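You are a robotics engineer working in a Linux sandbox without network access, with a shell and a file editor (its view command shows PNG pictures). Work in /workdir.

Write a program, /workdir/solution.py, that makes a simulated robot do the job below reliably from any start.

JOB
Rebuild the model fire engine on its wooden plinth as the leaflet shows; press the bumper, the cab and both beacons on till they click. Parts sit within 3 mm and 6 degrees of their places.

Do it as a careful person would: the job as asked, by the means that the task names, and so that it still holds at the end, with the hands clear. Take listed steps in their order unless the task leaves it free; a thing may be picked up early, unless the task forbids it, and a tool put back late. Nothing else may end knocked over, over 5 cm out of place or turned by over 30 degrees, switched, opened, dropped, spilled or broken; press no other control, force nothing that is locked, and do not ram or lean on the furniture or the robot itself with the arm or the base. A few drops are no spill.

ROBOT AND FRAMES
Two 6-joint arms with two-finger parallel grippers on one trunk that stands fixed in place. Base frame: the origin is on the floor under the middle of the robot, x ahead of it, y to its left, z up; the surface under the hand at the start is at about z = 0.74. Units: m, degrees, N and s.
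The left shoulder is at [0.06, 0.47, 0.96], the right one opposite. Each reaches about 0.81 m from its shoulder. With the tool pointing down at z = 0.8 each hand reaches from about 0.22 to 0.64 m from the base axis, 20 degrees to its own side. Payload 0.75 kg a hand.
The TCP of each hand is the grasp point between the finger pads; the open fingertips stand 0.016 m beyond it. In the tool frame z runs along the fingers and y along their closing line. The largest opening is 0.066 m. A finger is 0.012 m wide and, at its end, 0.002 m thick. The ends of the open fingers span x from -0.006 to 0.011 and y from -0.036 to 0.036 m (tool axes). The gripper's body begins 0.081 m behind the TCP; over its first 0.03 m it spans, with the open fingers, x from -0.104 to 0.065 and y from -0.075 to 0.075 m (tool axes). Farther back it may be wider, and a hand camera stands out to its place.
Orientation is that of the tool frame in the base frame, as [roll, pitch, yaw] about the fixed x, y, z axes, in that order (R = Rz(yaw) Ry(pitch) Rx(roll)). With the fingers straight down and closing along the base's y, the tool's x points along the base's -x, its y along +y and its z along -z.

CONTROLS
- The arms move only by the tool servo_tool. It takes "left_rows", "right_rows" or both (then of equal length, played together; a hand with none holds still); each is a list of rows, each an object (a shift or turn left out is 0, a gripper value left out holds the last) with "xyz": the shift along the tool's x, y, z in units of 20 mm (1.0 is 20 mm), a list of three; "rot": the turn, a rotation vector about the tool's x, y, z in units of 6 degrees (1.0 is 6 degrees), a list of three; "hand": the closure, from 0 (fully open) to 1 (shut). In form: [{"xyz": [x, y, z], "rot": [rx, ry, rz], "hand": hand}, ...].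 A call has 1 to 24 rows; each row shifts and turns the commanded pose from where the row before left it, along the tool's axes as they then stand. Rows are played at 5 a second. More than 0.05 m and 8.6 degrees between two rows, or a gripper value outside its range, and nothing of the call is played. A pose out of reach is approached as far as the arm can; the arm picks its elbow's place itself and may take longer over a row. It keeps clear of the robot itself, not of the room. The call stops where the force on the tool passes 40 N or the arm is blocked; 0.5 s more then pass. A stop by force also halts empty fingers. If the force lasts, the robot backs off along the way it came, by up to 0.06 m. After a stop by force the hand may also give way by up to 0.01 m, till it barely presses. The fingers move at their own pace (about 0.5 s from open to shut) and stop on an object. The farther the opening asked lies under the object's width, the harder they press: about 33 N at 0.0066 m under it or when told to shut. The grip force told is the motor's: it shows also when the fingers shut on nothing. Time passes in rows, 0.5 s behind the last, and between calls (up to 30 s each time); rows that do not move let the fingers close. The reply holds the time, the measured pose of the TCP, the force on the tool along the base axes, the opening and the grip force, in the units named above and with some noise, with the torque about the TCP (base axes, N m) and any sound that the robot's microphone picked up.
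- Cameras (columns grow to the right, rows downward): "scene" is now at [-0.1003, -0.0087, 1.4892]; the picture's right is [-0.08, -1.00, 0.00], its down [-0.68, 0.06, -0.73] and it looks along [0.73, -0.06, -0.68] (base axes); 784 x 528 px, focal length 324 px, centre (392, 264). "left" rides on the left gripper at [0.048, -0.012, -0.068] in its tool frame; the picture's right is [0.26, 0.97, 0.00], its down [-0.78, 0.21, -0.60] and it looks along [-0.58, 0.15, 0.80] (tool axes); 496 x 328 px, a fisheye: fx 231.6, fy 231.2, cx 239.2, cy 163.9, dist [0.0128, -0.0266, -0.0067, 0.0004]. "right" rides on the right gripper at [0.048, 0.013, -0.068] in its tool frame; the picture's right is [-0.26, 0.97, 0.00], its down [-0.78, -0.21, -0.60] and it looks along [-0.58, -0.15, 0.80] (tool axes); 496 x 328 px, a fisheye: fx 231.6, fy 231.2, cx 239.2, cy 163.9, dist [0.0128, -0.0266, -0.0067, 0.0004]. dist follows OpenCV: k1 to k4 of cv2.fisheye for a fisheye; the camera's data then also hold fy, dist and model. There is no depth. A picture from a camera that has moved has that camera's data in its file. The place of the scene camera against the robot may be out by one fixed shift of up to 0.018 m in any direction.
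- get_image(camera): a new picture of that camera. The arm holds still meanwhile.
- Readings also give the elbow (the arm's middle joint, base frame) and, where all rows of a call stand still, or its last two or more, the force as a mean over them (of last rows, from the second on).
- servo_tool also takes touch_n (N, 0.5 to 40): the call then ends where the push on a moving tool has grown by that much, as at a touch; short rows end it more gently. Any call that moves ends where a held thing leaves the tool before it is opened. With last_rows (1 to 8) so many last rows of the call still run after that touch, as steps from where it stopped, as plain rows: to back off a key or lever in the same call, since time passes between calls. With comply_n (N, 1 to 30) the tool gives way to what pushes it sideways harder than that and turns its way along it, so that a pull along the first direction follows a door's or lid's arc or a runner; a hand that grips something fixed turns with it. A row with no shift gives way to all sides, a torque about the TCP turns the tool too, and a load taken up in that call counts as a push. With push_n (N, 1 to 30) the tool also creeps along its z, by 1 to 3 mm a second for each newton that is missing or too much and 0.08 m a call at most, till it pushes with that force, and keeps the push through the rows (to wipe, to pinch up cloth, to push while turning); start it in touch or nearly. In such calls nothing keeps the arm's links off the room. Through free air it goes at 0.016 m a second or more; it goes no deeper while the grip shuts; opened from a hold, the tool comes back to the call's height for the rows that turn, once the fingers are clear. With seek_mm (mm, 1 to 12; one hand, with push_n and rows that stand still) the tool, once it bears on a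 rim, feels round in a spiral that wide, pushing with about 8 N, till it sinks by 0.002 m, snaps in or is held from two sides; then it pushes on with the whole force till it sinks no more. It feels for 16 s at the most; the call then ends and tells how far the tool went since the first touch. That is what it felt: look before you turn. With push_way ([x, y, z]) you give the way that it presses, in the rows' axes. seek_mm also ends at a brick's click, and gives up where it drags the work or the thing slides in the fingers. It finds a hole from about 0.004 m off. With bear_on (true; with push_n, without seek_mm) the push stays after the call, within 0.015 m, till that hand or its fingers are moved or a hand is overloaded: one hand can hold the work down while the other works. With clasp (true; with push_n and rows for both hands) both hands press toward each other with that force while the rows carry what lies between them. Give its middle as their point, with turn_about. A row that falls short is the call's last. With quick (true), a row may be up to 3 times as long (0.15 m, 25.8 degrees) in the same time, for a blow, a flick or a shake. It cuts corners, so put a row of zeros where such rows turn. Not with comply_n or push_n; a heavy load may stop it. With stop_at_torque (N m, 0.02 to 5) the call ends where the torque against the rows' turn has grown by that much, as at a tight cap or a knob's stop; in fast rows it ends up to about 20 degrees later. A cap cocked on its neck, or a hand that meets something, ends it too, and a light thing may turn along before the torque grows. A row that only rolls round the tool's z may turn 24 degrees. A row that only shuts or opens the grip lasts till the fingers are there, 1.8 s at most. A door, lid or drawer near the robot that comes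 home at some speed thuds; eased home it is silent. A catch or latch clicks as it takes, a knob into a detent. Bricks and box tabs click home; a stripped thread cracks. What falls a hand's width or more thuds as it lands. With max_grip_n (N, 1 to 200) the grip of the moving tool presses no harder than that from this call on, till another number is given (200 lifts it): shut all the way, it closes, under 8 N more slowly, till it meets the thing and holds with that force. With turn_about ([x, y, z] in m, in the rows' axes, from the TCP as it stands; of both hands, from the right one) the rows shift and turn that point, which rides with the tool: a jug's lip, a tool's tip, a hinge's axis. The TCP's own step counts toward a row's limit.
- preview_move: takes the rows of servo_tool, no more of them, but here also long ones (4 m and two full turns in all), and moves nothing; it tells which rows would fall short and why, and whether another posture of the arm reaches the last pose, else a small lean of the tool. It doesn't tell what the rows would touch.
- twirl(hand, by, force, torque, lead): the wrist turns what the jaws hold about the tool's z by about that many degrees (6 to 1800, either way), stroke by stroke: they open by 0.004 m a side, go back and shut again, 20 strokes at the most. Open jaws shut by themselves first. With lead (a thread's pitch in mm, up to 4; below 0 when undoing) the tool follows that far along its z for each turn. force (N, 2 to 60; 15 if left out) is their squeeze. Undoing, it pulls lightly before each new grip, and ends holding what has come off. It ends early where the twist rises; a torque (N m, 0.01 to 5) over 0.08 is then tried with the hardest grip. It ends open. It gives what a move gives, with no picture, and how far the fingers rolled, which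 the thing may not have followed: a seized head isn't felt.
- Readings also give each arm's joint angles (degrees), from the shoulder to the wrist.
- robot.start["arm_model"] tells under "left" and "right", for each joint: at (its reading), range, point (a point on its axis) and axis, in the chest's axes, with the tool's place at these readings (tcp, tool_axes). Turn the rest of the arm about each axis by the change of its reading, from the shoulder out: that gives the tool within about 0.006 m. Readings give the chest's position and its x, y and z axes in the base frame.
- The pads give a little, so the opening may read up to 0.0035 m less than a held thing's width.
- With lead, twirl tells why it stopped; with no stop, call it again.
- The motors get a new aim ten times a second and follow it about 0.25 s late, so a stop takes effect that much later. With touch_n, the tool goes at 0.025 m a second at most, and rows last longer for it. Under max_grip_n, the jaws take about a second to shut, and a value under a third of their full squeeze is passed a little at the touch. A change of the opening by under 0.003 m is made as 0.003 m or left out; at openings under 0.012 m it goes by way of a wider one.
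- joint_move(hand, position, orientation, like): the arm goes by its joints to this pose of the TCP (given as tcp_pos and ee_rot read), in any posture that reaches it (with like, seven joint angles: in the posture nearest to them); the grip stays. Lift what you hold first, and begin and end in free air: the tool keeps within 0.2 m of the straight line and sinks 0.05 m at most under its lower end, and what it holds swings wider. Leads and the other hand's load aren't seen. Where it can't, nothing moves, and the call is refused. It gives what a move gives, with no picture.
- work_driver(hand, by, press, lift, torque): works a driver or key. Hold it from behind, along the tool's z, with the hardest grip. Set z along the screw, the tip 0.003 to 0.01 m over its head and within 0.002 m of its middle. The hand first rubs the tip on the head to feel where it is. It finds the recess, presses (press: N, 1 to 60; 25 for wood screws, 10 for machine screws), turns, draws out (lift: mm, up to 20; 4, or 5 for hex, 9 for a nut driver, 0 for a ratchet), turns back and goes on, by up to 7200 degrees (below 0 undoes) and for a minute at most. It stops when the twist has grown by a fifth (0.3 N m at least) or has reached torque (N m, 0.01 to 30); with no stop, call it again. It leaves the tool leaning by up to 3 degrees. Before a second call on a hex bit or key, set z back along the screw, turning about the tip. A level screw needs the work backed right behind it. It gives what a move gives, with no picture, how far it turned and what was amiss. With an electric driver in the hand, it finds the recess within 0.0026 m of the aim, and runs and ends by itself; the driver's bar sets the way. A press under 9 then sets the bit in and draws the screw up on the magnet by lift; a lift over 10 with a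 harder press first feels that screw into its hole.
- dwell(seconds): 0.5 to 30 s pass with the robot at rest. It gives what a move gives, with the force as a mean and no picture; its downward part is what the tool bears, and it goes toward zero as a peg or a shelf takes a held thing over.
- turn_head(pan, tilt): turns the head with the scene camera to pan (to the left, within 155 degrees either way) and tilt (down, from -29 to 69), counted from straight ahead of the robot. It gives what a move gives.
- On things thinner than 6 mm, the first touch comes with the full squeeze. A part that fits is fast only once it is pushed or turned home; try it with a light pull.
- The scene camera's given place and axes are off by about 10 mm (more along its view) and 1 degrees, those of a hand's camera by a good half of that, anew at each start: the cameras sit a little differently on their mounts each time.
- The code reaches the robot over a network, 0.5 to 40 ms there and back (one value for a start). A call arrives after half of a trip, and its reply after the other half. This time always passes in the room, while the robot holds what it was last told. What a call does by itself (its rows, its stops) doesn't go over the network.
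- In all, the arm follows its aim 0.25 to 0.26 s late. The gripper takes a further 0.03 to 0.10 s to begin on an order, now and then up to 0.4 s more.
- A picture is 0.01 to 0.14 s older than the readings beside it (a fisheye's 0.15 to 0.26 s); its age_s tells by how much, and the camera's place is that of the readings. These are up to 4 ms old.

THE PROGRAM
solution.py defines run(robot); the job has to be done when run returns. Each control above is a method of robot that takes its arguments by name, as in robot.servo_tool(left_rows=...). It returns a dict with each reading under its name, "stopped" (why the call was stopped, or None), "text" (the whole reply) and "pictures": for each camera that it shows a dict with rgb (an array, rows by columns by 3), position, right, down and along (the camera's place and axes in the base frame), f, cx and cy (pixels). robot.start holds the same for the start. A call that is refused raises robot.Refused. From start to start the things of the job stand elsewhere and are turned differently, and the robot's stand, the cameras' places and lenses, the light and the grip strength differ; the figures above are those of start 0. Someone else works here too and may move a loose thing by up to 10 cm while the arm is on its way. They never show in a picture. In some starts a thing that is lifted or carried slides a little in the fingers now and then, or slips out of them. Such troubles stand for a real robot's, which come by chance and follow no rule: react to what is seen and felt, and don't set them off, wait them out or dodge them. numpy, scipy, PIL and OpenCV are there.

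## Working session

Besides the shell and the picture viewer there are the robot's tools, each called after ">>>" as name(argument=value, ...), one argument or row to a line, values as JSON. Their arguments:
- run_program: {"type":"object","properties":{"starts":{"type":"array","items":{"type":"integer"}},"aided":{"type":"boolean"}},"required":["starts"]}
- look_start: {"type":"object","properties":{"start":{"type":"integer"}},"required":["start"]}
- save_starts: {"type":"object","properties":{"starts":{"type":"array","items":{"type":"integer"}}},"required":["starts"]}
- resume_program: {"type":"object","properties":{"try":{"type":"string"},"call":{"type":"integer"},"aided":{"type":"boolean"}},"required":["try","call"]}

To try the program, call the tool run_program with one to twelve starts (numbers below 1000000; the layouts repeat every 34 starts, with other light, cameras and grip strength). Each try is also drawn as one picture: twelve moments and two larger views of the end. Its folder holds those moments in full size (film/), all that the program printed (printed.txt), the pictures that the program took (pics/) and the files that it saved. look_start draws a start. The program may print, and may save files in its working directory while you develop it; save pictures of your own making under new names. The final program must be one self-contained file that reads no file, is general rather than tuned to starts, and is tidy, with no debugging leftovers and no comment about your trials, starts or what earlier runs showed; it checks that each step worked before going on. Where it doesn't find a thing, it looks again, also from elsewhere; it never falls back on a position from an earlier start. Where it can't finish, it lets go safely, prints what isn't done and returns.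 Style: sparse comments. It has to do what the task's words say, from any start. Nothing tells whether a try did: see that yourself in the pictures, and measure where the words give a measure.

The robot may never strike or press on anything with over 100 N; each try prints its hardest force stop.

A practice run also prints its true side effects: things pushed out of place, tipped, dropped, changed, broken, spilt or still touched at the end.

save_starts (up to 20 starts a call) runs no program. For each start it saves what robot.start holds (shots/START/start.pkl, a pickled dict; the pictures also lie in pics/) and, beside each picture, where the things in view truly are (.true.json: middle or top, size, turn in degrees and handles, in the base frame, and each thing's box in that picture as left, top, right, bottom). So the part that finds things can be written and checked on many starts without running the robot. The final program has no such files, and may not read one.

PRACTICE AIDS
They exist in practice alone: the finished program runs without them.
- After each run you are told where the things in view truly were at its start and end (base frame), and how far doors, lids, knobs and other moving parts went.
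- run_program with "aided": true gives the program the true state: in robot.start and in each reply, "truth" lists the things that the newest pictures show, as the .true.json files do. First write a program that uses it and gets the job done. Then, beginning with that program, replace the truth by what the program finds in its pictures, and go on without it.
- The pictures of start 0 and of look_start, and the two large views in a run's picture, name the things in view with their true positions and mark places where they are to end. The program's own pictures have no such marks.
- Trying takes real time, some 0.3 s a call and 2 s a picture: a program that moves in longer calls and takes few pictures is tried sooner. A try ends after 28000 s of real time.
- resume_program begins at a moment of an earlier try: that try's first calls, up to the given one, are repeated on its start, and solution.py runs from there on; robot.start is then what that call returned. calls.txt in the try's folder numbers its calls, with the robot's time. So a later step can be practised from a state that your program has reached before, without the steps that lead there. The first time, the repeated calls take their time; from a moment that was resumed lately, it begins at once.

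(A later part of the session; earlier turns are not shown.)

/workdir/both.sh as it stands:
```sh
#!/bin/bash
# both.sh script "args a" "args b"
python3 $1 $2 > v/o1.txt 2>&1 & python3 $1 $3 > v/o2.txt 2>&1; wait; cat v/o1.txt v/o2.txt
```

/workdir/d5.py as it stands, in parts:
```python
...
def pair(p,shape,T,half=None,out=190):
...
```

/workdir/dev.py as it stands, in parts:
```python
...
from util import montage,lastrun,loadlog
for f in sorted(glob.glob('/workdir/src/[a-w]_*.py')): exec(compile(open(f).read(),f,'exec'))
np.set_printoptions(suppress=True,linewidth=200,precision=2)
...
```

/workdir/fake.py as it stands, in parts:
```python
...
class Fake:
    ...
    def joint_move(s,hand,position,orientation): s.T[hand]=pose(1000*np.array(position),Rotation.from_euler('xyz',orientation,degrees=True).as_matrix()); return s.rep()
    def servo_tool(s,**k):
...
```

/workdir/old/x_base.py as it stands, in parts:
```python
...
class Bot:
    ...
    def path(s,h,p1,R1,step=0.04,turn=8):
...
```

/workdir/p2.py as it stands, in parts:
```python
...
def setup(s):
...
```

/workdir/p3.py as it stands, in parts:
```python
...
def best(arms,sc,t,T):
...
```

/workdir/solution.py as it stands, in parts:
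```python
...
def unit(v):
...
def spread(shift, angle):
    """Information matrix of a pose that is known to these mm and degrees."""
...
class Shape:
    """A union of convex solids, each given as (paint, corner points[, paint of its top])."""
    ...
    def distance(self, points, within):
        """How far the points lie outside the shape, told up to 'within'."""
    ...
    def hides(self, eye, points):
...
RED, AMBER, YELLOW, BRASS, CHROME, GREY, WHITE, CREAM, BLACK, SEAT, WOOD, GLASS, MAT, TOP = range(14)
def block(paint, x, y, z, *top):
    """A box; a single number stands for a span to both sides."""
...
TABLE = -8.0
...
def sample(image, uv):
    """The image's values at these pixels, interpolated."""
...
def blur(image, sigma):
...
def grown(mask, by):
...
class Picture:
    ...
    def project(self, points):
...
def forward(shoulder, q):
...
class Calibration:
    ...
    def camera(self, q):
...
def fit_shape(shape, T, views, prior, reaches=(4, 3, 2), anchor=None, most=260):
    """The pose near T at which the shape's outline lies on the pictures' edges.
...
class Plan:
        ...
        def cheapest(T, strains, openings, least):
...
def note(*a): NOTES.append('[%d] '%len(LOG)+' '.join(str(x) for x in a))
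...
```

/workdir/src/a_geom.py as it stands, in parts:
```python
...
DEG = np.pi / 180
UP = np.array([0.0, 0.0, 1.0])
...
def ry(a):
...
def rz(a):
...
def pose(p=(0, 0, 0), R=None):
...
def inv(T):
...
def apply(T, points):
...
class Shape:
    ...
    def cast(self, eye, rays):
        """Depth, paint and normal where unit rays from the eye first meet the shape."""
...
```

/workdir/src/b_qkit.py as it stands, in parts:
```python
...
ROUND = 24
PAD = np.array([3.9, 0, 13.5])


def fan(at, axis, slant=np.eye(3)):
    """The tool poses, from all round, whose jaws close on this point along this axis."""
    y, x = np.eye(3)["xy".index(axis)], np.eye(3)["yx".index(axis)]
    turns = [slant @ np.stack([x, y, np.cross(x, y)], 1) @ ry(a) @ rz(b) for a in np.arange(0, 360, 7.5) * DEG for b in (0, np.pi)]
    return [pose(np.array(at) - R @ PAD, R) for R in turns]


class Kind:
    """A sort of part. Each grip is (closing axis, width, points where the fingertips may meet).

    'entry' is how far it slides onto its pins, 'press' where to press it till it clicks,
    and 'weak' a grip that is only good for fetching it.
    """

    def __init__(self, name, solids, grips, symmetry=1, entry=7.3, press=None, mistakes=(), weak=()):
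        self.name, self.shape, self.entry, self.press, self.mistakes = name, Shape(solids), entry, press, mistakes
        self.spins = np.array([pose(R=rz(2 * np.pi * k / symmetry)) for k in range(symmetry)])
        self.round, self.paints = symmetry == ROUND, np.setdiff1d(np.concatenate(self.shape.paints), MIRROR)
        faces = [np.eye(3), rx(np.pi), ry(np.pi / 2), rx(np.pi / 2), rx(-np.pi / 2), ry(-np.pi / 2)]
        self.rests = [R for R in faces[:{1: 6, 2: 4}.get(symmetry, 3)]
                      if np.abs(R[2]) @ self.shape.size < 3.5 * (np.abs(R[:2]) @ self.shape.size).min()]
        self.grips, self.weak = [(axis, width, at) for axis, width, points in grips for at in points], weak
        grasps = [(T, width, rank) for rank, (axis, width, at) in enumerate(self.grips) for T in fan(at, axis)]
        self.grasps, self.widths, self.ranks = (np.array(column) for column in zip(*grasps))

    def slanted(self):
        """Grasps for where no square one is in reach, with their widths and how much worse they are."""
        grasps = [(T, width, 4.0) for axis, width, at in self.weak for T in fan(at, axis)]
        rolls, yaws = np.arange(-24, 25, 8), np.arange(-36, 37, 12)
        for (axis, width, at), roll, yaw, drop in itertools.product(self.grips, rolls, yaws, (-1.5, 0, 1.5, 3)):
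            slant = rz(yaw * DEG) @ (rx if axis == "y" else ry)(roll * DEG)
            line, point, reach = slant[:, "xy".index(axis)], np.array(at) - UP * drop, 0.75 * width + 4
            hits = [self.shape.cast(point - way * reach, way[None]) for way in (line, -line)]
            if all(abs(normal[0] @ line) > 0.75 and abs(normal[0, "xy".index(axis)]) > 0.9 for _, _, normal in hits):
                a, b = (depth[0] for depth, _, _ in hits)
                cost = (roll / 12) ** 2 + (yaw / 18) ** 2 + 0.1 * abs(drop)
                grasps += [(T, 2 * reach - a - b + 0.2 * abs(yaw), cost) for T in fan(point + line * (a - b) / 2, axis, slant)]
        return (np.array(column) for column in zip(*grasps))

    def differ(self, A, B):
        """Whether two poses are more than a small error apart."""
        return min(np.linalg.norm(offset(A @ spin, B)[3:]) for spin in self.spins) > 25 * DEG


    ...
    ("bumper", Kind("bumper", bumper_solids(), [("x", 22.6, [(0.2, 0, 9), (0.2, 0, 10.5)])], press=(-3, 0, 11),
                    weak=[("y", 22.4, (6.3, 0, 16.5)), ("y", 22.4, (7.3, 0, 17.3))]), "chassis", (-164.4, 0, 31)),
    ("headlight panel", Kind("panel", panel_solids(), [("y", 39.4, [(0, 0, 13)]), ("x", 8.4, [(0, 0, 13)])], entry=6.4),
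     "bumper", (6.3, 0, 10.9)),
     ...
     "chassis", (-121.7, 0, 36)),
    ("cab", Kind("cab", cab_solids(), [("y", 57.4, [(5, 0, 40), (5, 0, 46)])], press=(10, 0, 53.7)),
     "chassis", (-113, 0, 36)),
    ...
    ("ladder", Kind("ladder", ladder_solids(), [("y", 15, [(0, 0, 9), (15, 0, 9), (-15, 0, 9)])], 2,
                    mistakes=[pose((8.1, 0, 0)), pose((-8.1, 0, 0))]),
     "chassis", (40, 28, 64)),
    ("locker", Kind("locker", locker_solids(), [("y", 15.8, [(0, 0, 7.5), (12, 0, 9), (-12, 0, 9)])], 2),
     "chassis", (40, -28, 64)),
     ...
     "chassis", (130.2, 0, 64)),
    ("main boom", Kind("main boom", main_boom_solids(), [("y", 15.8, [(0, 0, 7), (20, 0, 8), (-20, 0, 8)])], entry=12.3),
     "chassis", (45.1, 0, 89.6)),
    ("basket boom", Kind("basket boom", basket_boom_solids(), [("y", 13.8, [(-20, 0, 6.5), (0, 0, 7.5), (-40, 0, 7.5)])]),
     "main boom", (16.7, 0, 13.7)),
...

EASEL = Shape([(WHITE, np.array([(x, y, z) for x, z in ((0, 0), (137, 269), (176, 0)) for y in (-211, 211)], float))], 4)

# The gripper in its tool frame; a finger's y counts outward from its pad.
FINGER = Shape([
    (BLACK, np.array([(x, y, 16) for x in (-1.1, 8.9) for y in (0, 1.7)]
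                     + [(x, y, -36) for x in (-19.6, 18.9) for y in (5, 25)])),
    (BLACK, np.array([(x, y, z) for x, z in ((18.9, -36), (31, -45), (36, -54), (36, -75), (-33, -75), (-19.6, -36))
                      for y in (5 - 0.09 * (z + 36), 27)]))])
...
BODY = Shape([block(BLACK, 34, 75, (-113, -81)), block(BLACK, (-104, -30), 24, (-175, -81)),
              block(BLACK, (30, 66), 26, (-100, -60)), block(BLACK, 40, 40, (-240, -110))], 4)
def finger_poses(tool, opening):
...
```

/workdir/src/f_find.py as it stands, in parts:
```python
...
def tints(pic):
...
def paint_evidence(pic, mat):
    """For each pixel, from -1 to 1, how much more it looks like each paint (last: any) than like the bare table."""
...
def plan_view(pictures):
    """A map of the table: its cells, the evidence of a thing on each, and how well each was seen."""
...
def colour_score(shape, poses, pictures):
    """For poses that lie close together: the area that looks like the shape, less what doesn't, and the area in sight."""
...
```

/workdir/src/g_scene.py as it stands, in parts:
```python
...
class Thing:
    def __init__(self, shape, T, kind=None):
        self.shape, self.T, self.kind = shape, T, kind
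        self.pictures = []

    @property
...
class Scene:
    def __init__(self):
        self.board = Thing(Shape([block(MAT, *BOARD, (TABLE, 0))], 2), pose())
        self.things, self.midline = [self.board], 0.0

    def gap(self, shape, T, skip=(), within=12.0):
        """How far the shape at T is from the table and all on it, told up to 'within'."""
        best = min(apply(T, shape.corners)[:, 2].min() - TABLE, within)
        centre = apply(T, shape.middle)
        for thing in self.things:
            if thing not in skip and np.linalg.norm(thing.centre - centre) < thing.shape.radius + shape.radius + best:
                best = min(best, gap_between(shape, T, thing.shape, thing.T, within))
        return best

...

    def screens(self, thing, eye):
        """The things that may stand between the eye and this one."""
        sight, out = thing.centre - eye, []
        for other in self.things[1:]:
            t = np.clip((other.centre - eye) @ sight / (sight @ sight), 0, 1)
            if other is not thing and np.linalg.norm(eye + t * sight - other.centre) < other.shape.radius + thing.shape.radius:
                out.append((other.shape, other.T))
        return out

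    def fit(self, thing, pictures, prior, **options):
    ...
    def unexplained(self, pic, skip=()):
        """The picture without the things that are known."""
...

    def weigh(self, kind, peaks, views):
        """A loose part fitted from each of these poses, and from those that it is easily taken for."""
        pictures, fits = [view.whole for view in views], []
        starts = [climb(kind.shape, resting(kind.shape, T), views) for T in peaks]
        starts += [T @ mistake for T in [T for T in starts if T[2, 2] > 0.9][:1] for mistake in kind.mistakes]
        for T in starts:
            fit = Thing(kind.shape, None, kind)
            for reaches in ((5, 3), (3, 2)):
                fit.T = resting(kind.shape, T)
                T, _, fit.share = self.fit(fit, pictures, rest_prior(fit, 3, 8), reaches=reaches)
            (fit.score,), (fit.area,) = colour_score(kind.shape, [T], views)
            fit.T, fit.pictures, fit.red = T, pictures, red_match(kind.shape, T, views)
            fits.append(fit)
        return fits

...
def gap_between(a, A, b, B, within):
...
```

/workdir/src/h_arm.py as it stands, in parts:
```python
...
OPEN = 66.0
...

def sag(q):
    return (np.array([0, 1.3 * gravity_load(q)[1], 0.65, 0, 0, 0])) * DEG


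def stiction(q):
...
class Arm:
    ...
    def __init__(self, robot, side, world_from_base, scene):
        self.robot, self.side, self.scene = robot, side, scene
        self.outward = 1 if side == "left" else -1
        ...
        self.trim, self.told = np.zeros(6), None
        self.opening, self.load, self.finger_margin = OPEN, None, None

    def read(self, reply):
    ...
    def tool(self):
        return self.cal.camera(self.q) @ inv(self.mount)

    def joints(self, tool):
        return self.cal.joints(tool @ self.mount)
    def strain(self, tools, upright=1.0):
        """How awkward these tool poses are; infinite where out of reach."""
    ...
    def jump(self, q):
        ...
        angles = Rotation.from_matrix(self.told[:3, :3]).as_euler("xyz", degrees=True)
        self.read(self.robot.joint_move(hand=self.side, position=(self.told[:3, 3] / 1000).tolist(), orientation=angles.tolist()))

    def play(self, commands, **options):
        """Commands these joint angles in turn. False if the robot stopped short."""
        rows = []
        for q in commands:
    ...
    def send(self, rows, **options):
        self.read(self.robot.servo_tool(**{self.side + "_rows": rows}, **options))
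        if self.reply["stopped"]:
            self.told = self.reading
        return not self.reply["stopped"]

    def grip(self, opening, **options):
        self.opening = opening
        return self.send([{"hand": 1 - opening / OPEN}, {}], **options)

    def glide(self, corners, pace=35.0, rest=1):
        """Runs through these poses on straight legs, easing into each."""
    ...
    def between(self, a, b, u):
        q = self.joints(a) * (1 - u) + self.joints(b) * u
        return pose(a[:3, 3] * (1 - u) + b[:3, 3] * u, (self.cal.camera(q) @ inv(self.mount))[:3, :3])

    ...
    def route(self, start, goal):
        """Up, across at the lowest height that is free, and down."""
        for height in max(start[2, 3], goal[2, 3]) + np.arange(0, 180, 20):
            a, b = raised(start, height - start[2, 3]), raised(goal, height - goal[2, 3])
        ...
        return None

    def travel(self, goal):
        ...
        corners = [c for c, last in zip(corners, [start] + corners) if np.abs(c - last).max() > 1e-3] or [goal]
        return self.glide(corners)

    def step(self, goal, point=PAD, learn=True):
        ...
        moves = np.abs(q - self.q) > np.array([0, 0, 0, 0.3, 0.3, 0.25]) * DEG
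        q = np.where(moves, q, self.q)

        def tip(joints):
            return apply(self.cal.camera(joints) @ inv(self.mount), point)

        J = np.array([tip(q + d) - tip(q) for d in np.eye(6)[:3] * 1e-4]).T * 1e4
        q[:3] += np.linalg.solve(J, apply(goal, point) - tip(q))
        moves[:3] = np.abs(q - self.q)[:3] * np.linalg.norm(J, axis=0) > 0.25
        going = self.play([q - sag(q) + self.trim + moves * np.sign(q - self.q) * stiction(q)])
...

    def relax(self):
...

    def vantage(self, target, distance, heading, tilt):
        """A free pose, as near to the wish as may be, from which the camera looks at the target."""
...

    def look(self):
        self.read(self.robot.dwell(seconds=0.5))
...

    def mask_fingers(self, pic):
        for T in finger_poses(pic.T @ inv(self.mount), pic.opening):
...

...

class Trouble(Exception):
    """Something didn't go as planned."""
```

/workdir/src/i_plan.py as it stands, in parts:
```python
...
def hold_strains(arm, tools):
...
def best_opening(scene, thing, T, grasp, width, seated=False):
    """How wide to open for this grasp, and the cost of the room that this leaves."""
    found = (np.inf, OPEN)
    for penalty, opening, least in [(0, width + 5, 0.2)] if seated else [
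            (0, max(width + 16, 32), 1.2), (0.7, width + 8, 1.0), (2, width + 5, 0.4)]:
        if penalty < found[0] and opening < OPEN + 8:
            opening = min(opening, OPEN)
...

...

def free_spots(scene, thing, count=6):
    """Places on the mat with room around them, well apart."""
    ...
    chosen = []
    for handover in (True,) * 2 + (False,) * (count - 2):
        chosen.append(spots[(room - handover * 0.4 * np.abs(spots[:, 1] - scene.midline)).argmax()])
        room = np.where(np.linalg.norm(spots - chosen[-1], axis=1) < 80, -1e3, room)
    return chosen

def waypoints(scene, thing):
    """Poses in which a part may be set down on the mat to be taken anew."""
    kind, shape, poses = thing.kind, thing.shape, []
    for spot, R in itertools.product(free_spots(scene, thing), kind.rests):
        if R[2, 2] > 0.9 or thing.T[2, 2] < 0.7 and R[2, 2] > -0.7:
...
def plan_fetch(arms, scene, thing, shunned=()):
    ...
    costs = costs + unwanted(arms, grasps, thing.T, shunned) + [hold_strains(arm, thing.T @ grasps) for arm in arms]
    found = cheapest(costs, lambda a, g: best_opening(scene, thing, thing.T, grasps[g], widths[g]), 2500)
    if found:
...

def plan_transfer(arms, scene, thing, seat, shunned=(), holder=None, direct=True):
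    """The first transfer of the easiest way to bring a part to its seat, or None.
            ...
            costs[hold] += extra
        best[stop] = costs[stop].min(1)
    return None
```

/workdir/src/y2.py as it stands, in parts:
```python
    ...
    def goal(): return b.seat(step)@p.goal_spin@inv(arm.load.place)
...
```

```bash
cd /workdir && python3 - <<'EOF'
s=open('src/b_qkit.py').read()
old=s[s.index('    def slanted'):s.index('    def differ')]
new='''    def slanted(self):
        """Grasps for where no square one is in reach, with their widths and how much worse they are."""
        grips = [(*grip, 0) for grip in self.grips] + [(*grip, 2) for grip in self.weak]
        yaws, grasps = np.arange(0, 180, 15) if self.round else np.arange(-36, 37, 12), []
        for (axis, width, at, cost), roll, yaw, drop in itertools.product(grips, range(-24, 25, 8), yaws, (-1.5, 0, 1.5, 3)):
            j, askew = "xy".index(axis), 0 if self.round else yaw
            slant = rz(yaw * DEG) @ (ry, rx)[j](roll * DEG)
            line, point, reach = slant[:, j], np.array(at) - UP * drop, 0.75 * width + 4
            depths, _, normals = zip(*(self.shape.cast(point - way * reach, way[None]) for way in (line, -line)))
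            (a, b), facing = np.ravel(depths), np.abs(np.vstack(normals) @ np.c_[line, rz((yaw - askew) * DEG)[:, j]])
            if (facing > [0.75, 0.85]).all():
                cost += (roll / 12) ** 2 + (askew / 18) ** 2 + 0.1 * abs(drop)
                grasps += [(T, 2 * reach - a - b + 0.2 * abs(askew), cost) for T in fan(point + line * (a - b) / 2, axis, slant)]
        return (np.array(column) for column in zip(*grasps))

'''
s=s.replace(old,new)
s=s.replace('''    turns = [slant @ np.stack([x, y, np.cross(x, y)], 1) @ ry(a) @ rz(b) for a in np.arange(0, 360, 7.5) * DEG for b in (0, np.pi)]
    return [pose(np.array(at) - R @ PAD, R) for R in turns]''','''    return pose(at, slant @ np.stack([x, y, np.cross(x, y)], 1)) @ FAN''')
s=s.replace('''PAD = np.array([3.9, 0, 13.5])
''','''PAD = np.array([3.9, 0, 13.5])
FAN = np.array([pose(R=ry(a) @ rz(b)) @ pose(-PAD) for a in np.arange(0, 360, 7.5) * DEG for b in (0, np.pi)])
''')
s=s.replace('''weak=[("y", 22.4, (6.3, 0, 16.5)), ("y", 22.4, (7.3, 0, 17.3))])''','''weak=[("y", 22.4, (6.3, 0, 16.5)), ("x", 21, (0.8, 30, 8.5)), ("x", 21, (0.8, -30, 8.5))])''')
s=s.replace('''                    mistakes=[pose((8.1, 0, 0)), pose((-8.1, 0, 0))]),''','''                    mistakes=[pose((8.1, 0, 0)), pose((-8.1, 0, 0))], weak=[("y", 15, (x, 0, 10.5)) for x in (-40, -25, 25, 40)]),''')
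s=s.replace('''[("y", 15.8, [(0, 0, 7.5), (12, 0, 9), (-12, 0, 9)])], 2),''','''[("y", 15.8, [(0, 0, 7.5), (12, 0, 9), (-12, 0, 9)])], 2,
                    weak=[("y", 15.8, (x, 0, 9)) for x in (-36, 36)]),''')
s=s.replace('''(-20, 0, 8)])], entry=12.3),''','''(-20, 0, 8)])], entry=12.3,
                       weak=[("y", 15.8, (x, 0, 8)) for x in (-60, 60)]),''')
s=s.replace('''(-40, 0, 7.5)])]),''','''(-40, 0, 7.5)])],
                         weak=[("y", 13.8, (x, 0, 7.5)) for x in (-75, 50)]),''')
s=s.replace('''    and 'weak' a grip that is only good for fetching it.''','''    and 'weak' lists grips that are only good for fetching it.''')
open('src/b_qkit.py','w').write(s)
s=open('src/i_plan.py').read()
s=s.replace('def free_spots(scene, thing, count=6):','def free_spots(scene, thing, count):')
s=s.replace('''    for handover in (True,) * 2 + (False,) * (count - 2):
        chosen.append(spots[(room - handover * 0.4 * np.abs(spots[:, 1] - scene.midline)).argmax()])
        room = np.where(np.linalg.norm(spots - chosen[-1], axis=1) < 80, -1e3, room)''','''    for k in range(count):
        chosen.append(spots[(room - k % 2 * 0.4 * np.abs(spots[:, 1] - scene.midline)).argmax()])
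        room = np.where(np.linalg.norm(spots - chosen[-1], axis=1) < 200 / count ** 0.5, -1e3, room)''')
s=s.replace('def waypoints(scene, thing):','def waypoints(scene, thing, count):').replace('free_spots(scene, thing), kind','free_spots(scene, thing, count), kind')
s=s.replace('holder=None, direct=True):','holder=None, direct=True, spots=6):').replace('waypoints(scene, thing)\n','waypoints(scene, thing, spots)\n')
s=s.replace('''        best[stop] = costs[stop].min(1)
    return None''','''        best[stop] = costs[stop].min(1)
    return plan_transfer(arms, scene, thing, seat, shunned, holder, direct, 24) if spots < 24 and best[0].min() < np.inf else None''')
open('src/i_plan.py','w').write(s)
EOF
time ./both.sh p5.py "13 23 4 5" "31 7 2 11 30" | cut -c1-260
```

```text
13 t=25/21 bumper:NONE[156. -37.]; eng2; mai2
23 t=27/24 bum2; bell:fetch l8(lean 30 roll 0 yaw 15 w 11/16) L10(30>30)L4(23>23); eng2
4 t=20/14 bumper:fetch r6(lean 11 roll 8 yaw 0 w 2/10) R9(11>11)L3(15>15); sir2; eng2; locker:fetch r8(lean 38 roll 8 yaw 36 w 27/43) R6(38>38)R0(0>0)
5 t=5/1 bumper:fetch l6(lean 30 roll 0 yaw 0 w 21/37) L7(30>30)R1(0>0); hea2; sir2; int2; cab2; lef2; eng2; loc2; tur2; bas2
31 t=3/1 eng2
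7 t=4/1 siren:fetch l6(lean 38 roll 8 yaw 24 w 16/32) L7(38>38)L2(8>8); eng2
2 t=5/1 bum2; headlight panel:fetch l7(lean 46 roll 8 yaw 0 w 40/56) L9(46>46)L1(15>15); eng2
11 t=5/2 headlight panel:fetch l6(lean 40 roll 16 yaw 0 w 9/17) L7(40>40)L1(15>15)
30 t=4/1 headlight panel:fetch l3(lean 24 roll 8 yaw 0 w 40/56) L6(24>24)L1(15>15); eng2
real	1m19.375s
user	1m40.638s
sys	0m0.216s
```

```bash
cd /workdir && python3 - <<'EOF'
s=open('src/b_qkit.py').read()
s=s.replace("if (facing > [0.75, 0.85]).all():","if (facing > [0.75, 0.85]).all() and 2 * reach - a - b > 0.8 * width:")
open('src/b_qkit.py','w').write(s)
s=open('src/i_plan.py').read()
s=s.replace('''    found = (np.inf, OPEN)
    for penalty''','''    found = (np.inf, OPEN)
    if scene.gap(BODY, T @ grasp, [thing], 5) < 4.2:
        return found
    for penalty''').replace("widths[g]), 2500)","widths[g]), 12000)")
open('src/i_plan.py','w').write(s)
EOF
time ./both.sh p5.py "13 23" "4 31 11" | cut -c1-260; python3 - <<'EOF'
import os; os.chdir('/workdir')
import sys; sys.path.insert(0,'.'); sys.argv=['x']
from p2 import *
W,P,sc,arms,parts=setup(13); t=parts['bumper']; print(t.T.round(2), apply(inv(W),t.centre))
g,w,c=t.kind.slanted(); st=np.array([hold_strains(a,t.T@g) for a in arms]); print(len(g),(st<np.inf).sum(1))
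i=np.flatnonzero(st[1]<np.inf); gaps=np.array([sc.gap(BODY,t.T@g[j],[t],12) for j in i]); print(np.sort(gaps)[::-1][:20])
for j in i[np.argsort(-gaps)[:10]]:
    tool=t.T@g[j]; print(round(w[j],1),round(c[j],1),round(st[1,j],1),apply(g[j],PAD),tool[:3,2],tool[:3,0],[round(sc.gap(FINGER,F,[t],8),1) for F in finger_poses(tool,w[j]+8)],[round(gap_between(FINGER,F,t.shape,t.T,8),1) for F in finger_poses(tool,w[j]+8)])
EOF
```

```text
13 t=6/3 bumper:NONE[156. -37.]; eng2; mai2
23 t=12/9 bum2; bell:fetch l8(lean 30 roll 0 yaw 15 w 11/16) L10(30>30)L4(23>23); eng2
4 t=15/6 bumper:fetch r9(lean 38 roll 8 yaw 0 w 21/29) R11(38>38)L3(15>15); sir2; eng2; locker:fetch r8(lean 38 roll 8 yaw 36 w 27/43) R6(38>38)R0(0>0)
31 t=3/1 eng2
11 t=4/1 headlight panel:fetch l6(lean 40 roll 16 yaw 0 w 9/17) L7(40>40)L1(15>15)
[[ -1.    -0.09   0.   156.65]
 [  0.09  -1.     0.   -36.53]
 [  0.     0.     1.     0.05]
 [  0.     0.     0.     1.  ]] [595.8  -76.98 756.67]
34560 [   0 1706]
[9.4  9.28 9.05 8.93 8.87 8.05 7.9  7.6  7.54 7.43 7.4  6.89 6.76 6.55 6.55 6.42 6.4  6.15 6.06 6.04]
26.8 3.9 3.5 [ 1.46 29.71 10.  ] [ 0.13  0.23 -0.97] [0.47 0.84 0.26] [np.float64(6.2), np.float64(-12.2)] [np.float64(4.4), np.float64(3.0)]
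20.4 2.2 4.0 [ 1.3 30.  10. ] [ 0.03  0.38 -0.92] [0.08 0.92 0.38] [np.float64(5.6), np.float64(-3.6)] [np.float64(3.5), np.float64(4.0)]
20.6 2.4 2.5 [ 1.3  30.    8.43] [ 0.16  0.25 -0.96] [0.05 0.97 0.26] [np.float64(6.5), np.float64(-10.2)] [np.float64(3.4), np.float64(3.4)]
23.6 2.9 4.3 [ 1.23 30.09  8.44] [ 0.1   0.27 -0.96] [ 0.15 -0.95 -0.26] [np.float64(-8.6), np.float64(6.1)] [np.float64(3.4), np.float64(3.1)]
20.4 2.0 4.0 [ 1.3 30.   8.5] [ 0.03  0.38 -0.92] [0.08 0.92 0.38] [np.float64(4.2), np.float64(-3.7)] [np.float64(3.6), np.float64(4.0)]
20.4 2.2 4.0 [ 1.3 30.   7. ] [ 0.03  0.38 -0.92] [0.08 0.92 0.38] [np.float64(2.8), np.float64(-3.8)] [np.float64(3.6), np.float64(4.0)]
26.8 3.8 3.5 [ 1.46 29.71  8.5 ] [ 0.13  0.23 -0.97] [0.47 0.84 0.26] [np.float64(4.8), np.float64(-13.7)] [np.float64(4.4), np.float64(3.1)]
20.6 2.6 2.5 [ 1.3  30.    6.93] [ 0.16  0.25 -0.96] [0.05 0.97 0.26] [np.float64(5.3), np.float64(-10.1)] [np.float64(3.4), np.float64(3.4)]
21.2 3.9 2.0 [ 1.3  30.    6.86] [ 0.28  0.11 -0.95] [0.05 0.99 0.13] [np.float64(7.9), np.float64(-13.8)] [np.float64(3.1), np.float64(2.9)]
23.6 3.0 4.3 [ 1.23 30.09  6.94] [ 0.1   0.27 -0.96] [ 0.15 -0.95 -0.26] [np.float64(-8.8), np.float64(4.7)] [np.float64(3.4), np.float64(3.1)]
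real	0m22.979s
user	0m42.038s
sys	0m0.242s
```

```bash
cd /workdir && python3 - <<'EOF'
s=open('src/b_qkit.py').read()
s=s.replace('''weak=[("y", 22.4, (6.3, 0, 16.5)), ("x", 21, (0.8, 30, 8.5)), ("x", 21, (0.8, -30, 8.5))])''','''weak=[("y", 22.4, (6.3, 0, 16.5))] + [(axis, width, (0.8, y, z)) for y in (-30.2, 30.2)
                                                          for axis, width, z in (("x", 21, 8.5), ("x", 3.6, 16), ("y", 3.6, 16))]),
    ''').replace('''
    , "chassis", (-164.4''','''
     "chassis", (-164.4''')
s=s.replace("cost += (roll / 12) ** 2 + (askew / 18) ** 2 + 0.1 * abs(drop)","cost += (roll / 12) ** 2 + (askew / 18) ** 2 + 0.1 * abs(drop) + 3 * (width < 6)")
open('src/b_qkit.py','w').write(s)
EOF
grep -n -A4 '("bumper"' src/b_qkit.py; ./both.sh p5.py "13" "4 5" | cut -c1-260
```

```text
176:    ("bumper", Kind("bumper", bumper_solids(), [("x", 22.6, [(0.2, 0, 9), (0.2, 0, 10.5)])], press=(-3, 0, 11),
177-                    weak=[("y", 22.4, (6.3, 0, 16.5))] + [(axis, width, (0.8, y, z)) for y in (-30.2, 30.2)
178-                                                          for axis, width, z in (("x", 21, 8.5), ("x", 3.6, 16), ("y", 3.6, 16))]),
179-     "chassis", (-164.4, 0, 31)),
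180-    ("headlight panel", Kind("panel", panel_solids(), [("y", 39.4, [(0, 0, 13)]), ("x", 8.4, [(0, 0, 13)])], entry=6.4),
13 t=6/3 bumper:fetch r8(lean 17 roll 8 yaw 12 w 6/32) R6(17>17)L1(8>8); eng2; mai2
4 t=13/5 bumper:fetch r7(lean 11 roll 8 yaw 0 w 3/32) R8(11>11)L3(15>15); sir2; eng2; locker:fetch r8(lean 38 roll 8 yaw 36 w 27/43) R6(38>38)R0(0>0)
5 t=5/1 bumper:fetch l6(lean 30 roll 0 yaw 0 w 21/37) L7(30>30)R1(0>0); hea2; sir2; int2; cab2; lef2; eng2; loc2; tur2; bas2
```

```bash
cd /workdir
cat > mk.sh <<'EOF'
#!/bin/bash
cd /workdir
if [ $# = 0 ]; then cat src/[a-w]_*.py | grep -v '^ *note(' > solution.py; else cat src/[a-w]_*.py $(for f in "$@"; do echo src/$f.py; done) > solution.py; fi
python3 -m py_compile solution.py
EOF
cp src/m_job.py old/m_job_v1.py; mv src/y*.py old/
python3 - <<'EOF'
s=open('src/h_arm.py').read()
# vantage -> candidates; travel height; press; dropped
old=s[s.index('    def vantage'):s.index('    def look(self)')]
new='''    def press(self, point, forces, enough):
        """Bears straight down on what the point touches, harder and harder, till enough() holds."""
        start, hold = self.q, np.zeros(6)
        for force in forces:
            torques = -force * self.levers(self.q, point)[2] / 1000
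            lead = torques / STIFFNESS + np.sign(torques) * stiction(self.q)
            going = self.play([np.where(BIG, self.q + lead, start + hold) - sag(self.q)] * 2)
            hold += np.clip(start - self.q, -DEG, DEG)
            note("   press", force, (self.q - start) / DEG, apply(self.tool, point), self.reply[self.side + "_force"], self.sounds)
            if enough() or not going:
                break
        self.relax()

    def vantage(self, target, distance, wish):
        """The cost and pose of the best free view of the target. wish(headings, tilts) rates the ways to look."""
        ways = np.array(list(itertools.product(np.arange(0, 360, 10) * DEG, np.arange(0, 56, 7) * DEG, (1, 1.2, 1.45))))
        tools = np.array([pose(target, rz(heading) @ ry(np.pi - tilt)) @ pose((0, 0, -distance * farther), ry(36 * DEG))
                          for heading, tilt, farther in ways]) @ pose(-self.mount[:3, 3])
        costs = wish(ways[:, 0], ways[:, 1]) + 6 * (ways[:, 2] - 1) + self.strain(tools, 0.1)

        def check(i):
            free = self.room(tools[i]) > 14 and not self.scene.blocks(apply(tools[i], self.mount[:3, 3]), target)
            return 0 if free else np.inf, tools[i]

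        return (cheapest(costs, check, 400) or (None, np.inf, None))[1:]

'''
s=s.replace(old,new)
s=s.replace('''def sag(q):''','''BIG = np.array([False, True, True, False, False, False])
STIFFNESS = 7 / DEG  # of the big joints, in N m


class Trouble(Exception):
    """Something didn't go as planned."""


class Load:
    """A part in a hand."""

    def __init__(self, thing, place, width):
        self.thing, self.place, self.width, self.share = thing, place, width, 1.0


def sag(q):''').replace(') * DEG\n\n\nBIG',') * DEG\nBIG')
s=s[:s.rindex('\n\nclass Trouble')]
s=s.replace('''        def tip(joints):
            return apply(self.cal.camera(joints) @ inv(self.mount), point)

        J = np.array([tip(q + d) - tip(q) for d in np.eye(6)[:3] * 1e-4]).T * 1e4
        q[:3] += np.linalg.solve(J, apply(goal, point) - tip(q))
''','''        J = self.levers(q, point)[:, :3]
        q[:3] += np.linalg.solve(J, apply(goal, point) - apply(self.tool_at(q), point))
''').replace('''        q = np.where(moves, q, self.q)

        J''','''        q = np.where(moves, q, self.q)
        J''')
s=s.replace('''        return self.cal.camera(self.q) @ inv(self.mount)

''','''        return self.tool_at(self.q)

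    def tool_at(self, q):
        return self.cal.camera(q) @ inv(self.mount)

    def levers(self, q, point):
        """How a point of the tool moves with each joint."""
        return np.array([apply(self.tool_at(q + d), point) - apply(self.tool_at(q), point) for d in np.eye(6) * 1e-4]).T * 1e4

''').replace("(self.cal.camera(q) @ inv(self.mount))[:3, :3])","self.tool_at(q)[:3, :3])")
s=s.replace('''        for height in max(start[2, 3], goal[2, 3]) + np.arange(0, 180, 20):''','''        least = 90 if np.linalg.norm((goal - start)[:2, 3]) > 60 and not self.load else 0
        for height in max(start[2, 3], goal[2, 3], least) + np.arange(0, 180, 20):''')
s=s.replace('''        return self.glide(corners)
''','''        self.parked = False
        if not self.glide(corners):
            raise Trouble("the %s arm was stopped on its way" % self.side)
''')
s=s.replace('''        self.opening, self.load, self.finger_margin = OPEN, None, None''','''        self.load, self.finger_margin, self.parked, self.mats = None, None, False, []''')
s=s.replace('''        self.opening = opening
        return self.send''','''        return self.send''')
s=s.replace('''        if self.reply["stopped"]:
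            self.told = self.reading
''','''        if self.reply["stopped"]:
            self.told = self.reading
            if self.load:
                self.read(self.robot.servo_tool(**{self.side + "_rows": [{"hand": 1}]}) | {"stopped": self.reply["stopped"]})
        if self.load and self.width < 1.2:
            raise Trouble("the %s slipped out" % self.load.thing.kind.name)
''')
s=s.replace('''        self.read(self.robot.joint_move(hand=self.side, position=(self.told[:3, 3] / 1000).tolist(), orientation=angles.tolist()))
''','''        try:
            self.read(self.robot.joint_move(hand=self.side, position=(self.told[:3, 3] / 1000).tolist(), orientation=angles.tolist()))
        except self.robot.Refused:
            self.told = forward(self.shoulder, self.q - sag(self.q))
''')
s=s.replace('''    def mask_fingers(self, pic):''','''    def appraise(self, *pictures):
        """Works out what in these pictures isn't the bare table, by the mat's colour in this camera."""
        for pic in pictures:
            mat = grown(pic.green, -3) & pic.free
            if mat.sum() > 3000:
                self.mats.append(np.median(tints(pic)[mat], 0))
        for pic in pictures:
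            pic.evidence = paint_evidence(pic, np.median(self.mats, 0))
        return pictures[-1]

    def mask_fingers(self, pic):''')
open('src/h_arm.py','w').write(s)

s=open('src/g_scene.py').read()
s=s.replace("self.things, self.midline = [self.board], 0.0","self.things, self.midline, self.floor = [self.board], 0.0, TABLE")
s=s.replace("[:, 2].min() - TABLE, within)","[:, 2].min() - self.floor, within)")
s=s.replace('''    def screens(self''','''    def blocks(self, eye, target):
        """Whether anything but what lies at the target stands in the line of sight."""
        end = target + 12 * unit(eye - target)
        return any(thing.shape.hides(apply(inv(thing.T), eye), apply(inv(thing.T), [end]))[0]
                   for thing in self.things[1:] if np.linalg.norm(thing.centre - target) > 5)

    def screens(self''')
s=s.replace('''        self.pictures = []
''','''        self.pictures, self.merit, self.lead = [], 2.0, 1.0
''')
s=s.replace('''    def weigh(self''','''    def likeness(self, thing, pic):
        """How well a picture bears out that the thing lies where it is thought to."""
        (score,), (area,) = colour_score(thing.shape, [thing.T], [self.unexplained(pic, [thing])])
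        return score / max(area, 1) + self.fit(thing, [pic], spread(0.01, 0.01), reaches=(2,))[2]

    def unseen(self, pictures, weights):
        """Where to look next: at what lies unexplained, else at the table that has been seen least."""
        cells, evidence, seen = plan_view([self.unexplained(pic) for pic in pictures])
        need = weights(cells[..., :2]) * (np.maximum(1 - seen / 0.4, 0) + 60 * (evidence > 0.25) * (seen < 2.5))
        for thing in self.things[1:]:
            need *= thing.shape.distance(apply(inv(thing.T), cells.reshape(-1, 3)), 9).reshape(need.shape) > 8
        need = blur(need, 30 / CELL)
        return cells.reshape(-1, 3)[need.argmax()], need.max()

    def weigh(self''')
s+='''

def fit_board(pic, T):
    """Refines the board's pose by its outline, allowing for the play of the head camera's mount."""
    lever = np.eye(6)
    lever[:3, 3:] = np.cross(np.eye(3), T[:3, 3] - pic.T[:3, 3]).T
    doubt = lever @ np.linalg.inv(spread(12, 1.2)) @ lever.T + np.linalg.inv(spread(np.array([40, 40, 0.1]), np.array([0.01, 0.01, 5])))
    return fit_shape(Scene().board.shape, T, [(pic, np.eye(4), [])], np.linalg.inv(doubt), (10, 7, 5, 3, 2, 2), most=500)[0]


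def find_easel(pic):
    """The pose of the leaflet's stand, by its print."""
    grey = np.log(pic.rgb.sum(2) + 30)
    printed = np.minimum(blur(np.abs(blur(grey, 0.6) - blur(grey, 2)), 2) / 0.025, 1)
    v, u = (a.ravel() for a in np.meshgrid(np.linspace(-0.09, 1.09, 14), np.linspace(-1.14, 1.14, 20)))
    weights = np.where((np.abs(u) < 1) & (np.abs(v - 0.5) < 0.5), 1, np.where(v > 0, -2, -0.5))
    sheet = np.c_[v * SHEET[0], u * SHEET[1], v * SHEET[2]]
    feet = np.array(list(itertools.product(np.arange(170, 420, 6), np.arange(-250, 250, 6), [TABLE])))
    found = []
    for yaw in np.arange(-24, 25, 3) * DEG:
        scores = sample(printed, pic.project(sheet @ rz(yaw).T + feet[:, None])) @ weights
        found.append((scores.max(), pose(feet[scores.argmax()], rz(yaw))))
    return max(found, key=lambda pair: pair[0])[1]
'''
open('src/g_scene.py','w').write(s)

s=open('src/b_qkit.py').read()
s=s.replace('''EASEL = Shape([(WHITE, np.array([(x, y, z) for x, z in ((0, 0), (137, 269), (176, 0)) for y in (-211, 211)], float))], 4)
''','''# The leaflet's stand, the wall beside the table, and the robot's own foot (in the base frame).
SHEET = np.array([137, 211, 269.0])
EASEL = Shape([(WHITE, np.array([(x, s * SHEET[1], z) for x, z in ((0, 0), SHEET[::2], (176, 0)) for s in (1, -1)]))], 4)
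WALL = Shape([block(WHITE, (-500, 700), (-650, -555), (-8, 600))], 8)
FOOT = Shape([block(BLACK, (-200, 182), 620, (700, 836))], 8)
''')
s=s.replace("entry=7.3, press=None, mistakes=(), weak=()):","entry=7.3, press=None, mistakes=(), weak=(), sheath=0):")
s=s.replace("        self.grips, self.weak =","        self.lead_in = max(entry, sheath) + 4\n        self.grips, self.weak =")
s=s.replace("press=(10, 0, 53.7))","press=(14, 0, 53.7), sheath=34)")
s=s.replace("""    'entry' is how far it slides onto its pins, 'press' where to press it till it clicks,
    and 'weak' lists""","""    'entry' is how far it slides onto its pins and 'sheath' how far over other parts, 'press' is where
    to press it till it clicks, and 'weak' lists""")
open('src/b_qkit.py','w').write(s)
s=open('dev.py').read()
s=s.replace("for f in sorted(glob","def note(*a): pass\nfor f in sorted(glob"); open('dev.py','w').write(s)
EOF
grep -n "lever" e1.py | head -3; sed -n 1,12p src/h_arm.py; cat fake.py | head -40
```

```text
11:    lever=np.eye(6); d=T0[:3,3]-C[:3,3]; lever[:3,3:]=-np.cross(np.eye(3),d).T*-1
12:    P=lever@np.linalg.inv(spread(12,1.2))@lever.T+np.linalg.inv(spread(np.array([40,40,.1]),np.array([.01,.01,5])))


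# Moving an arm

OPEN = 66.0
LOWEST, HIGHEST = np.array([[-100, -95, 29, -160, 18, -165], [100, 68, 170, 160, 120, 165]]) * DEG
BIG = np.array([False, True, True, False, False, False])
STIFFNESS = 7 / DEG  # of the big joints, in N m


class Trouble(Exception):
    """Something didn't go as planned."""
"""a perfect dummy robot, to catch slips of the pen"""
import os; os.environ['OPENBLAS_NUM_THREADS']='1'
import sys,pickle,json,numpy as np
ns={}; exec(compile(open('/workdir/solution.py').read(),'solution.py','exec'),ns); globals().update({k:v for k,v in ns.items() if k[:2]!='__'})
class Fake:
    Refused=ValueError
    def __init__(s,n):
        s.start=pickle.load(open('/workdir/shots/%d/start.pkl'%n,'rb')); s.r=dict(s.start,pictures={})
        s.start['truth']=[t for c in('scene','left','right') for t in json.load(open('/workdir/shots/%d/pics/000_%s.true.json'%(n,c)))['things']]
        s.T={h:pose(1000*np.array(s.r[h+'_tcp_pos']),Rotation.from_euler('xyz',s.r[h+'_ee_rot'],degrees=True).as_matrix()) for h in('left','right')}
    def rep(s):
        for h,T in s.T.items():
            sh=np.array([60,470 if h=='left' else -470,960.]); q=inverse(sh,T)[0]; T=forward(sh,q+sag(q))
            s.r[h+'_tcp_pos']=(T[:3,3]/1000).tolist(); s.r[h+'_ee_rot']=Rotation.from_matrix(T[:3,:3]).as_euler('xyz',degrees=True).tolist()
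        return dict(s.r)
    def joint_move(s,hand,position,orientation): s.T[hand]=pose(1000*np.array(position),Rotation.from_euler('xyz',orientation,degrees=True).as_matrix()); return s.rep()
    def servo_tool(s,**k):
        for h in s.T:
            for r in k.get(h+'_rows',[]):
                x,w=np.array(r.get('xyz',[0,0,0]))*20,np.array(r.get('rot',[0,0,0]))*6; assert np.linalg.norm(x)<=50 and np.linalg.norm(w)<=8.6
                s.T[h]=s.T[h]@pose(x,turn(w*DEG))
                if 'hand' in r: s.r[h+'_gripper_width']=max(.066*(1-r['hand']),.012)
        return s.rep()
    def turn_head(s,**k): return s.rep()
    def preview_move(s,**k): return s.rep()
    def dwell(s,**k): return s.rep()
    def get_image(s,camera): return dict(pictures={camera:s.start['pictures'][camera]},text='',stopped=None)
os.makedirs('/tmp/fk',exist_ok=True); os.chdir('/tmp/fk'); ns['sight_grid']=lambda pic,g,d:(g,spread(.2,.1))
run(Fake(int(sys.argv[1])))
```

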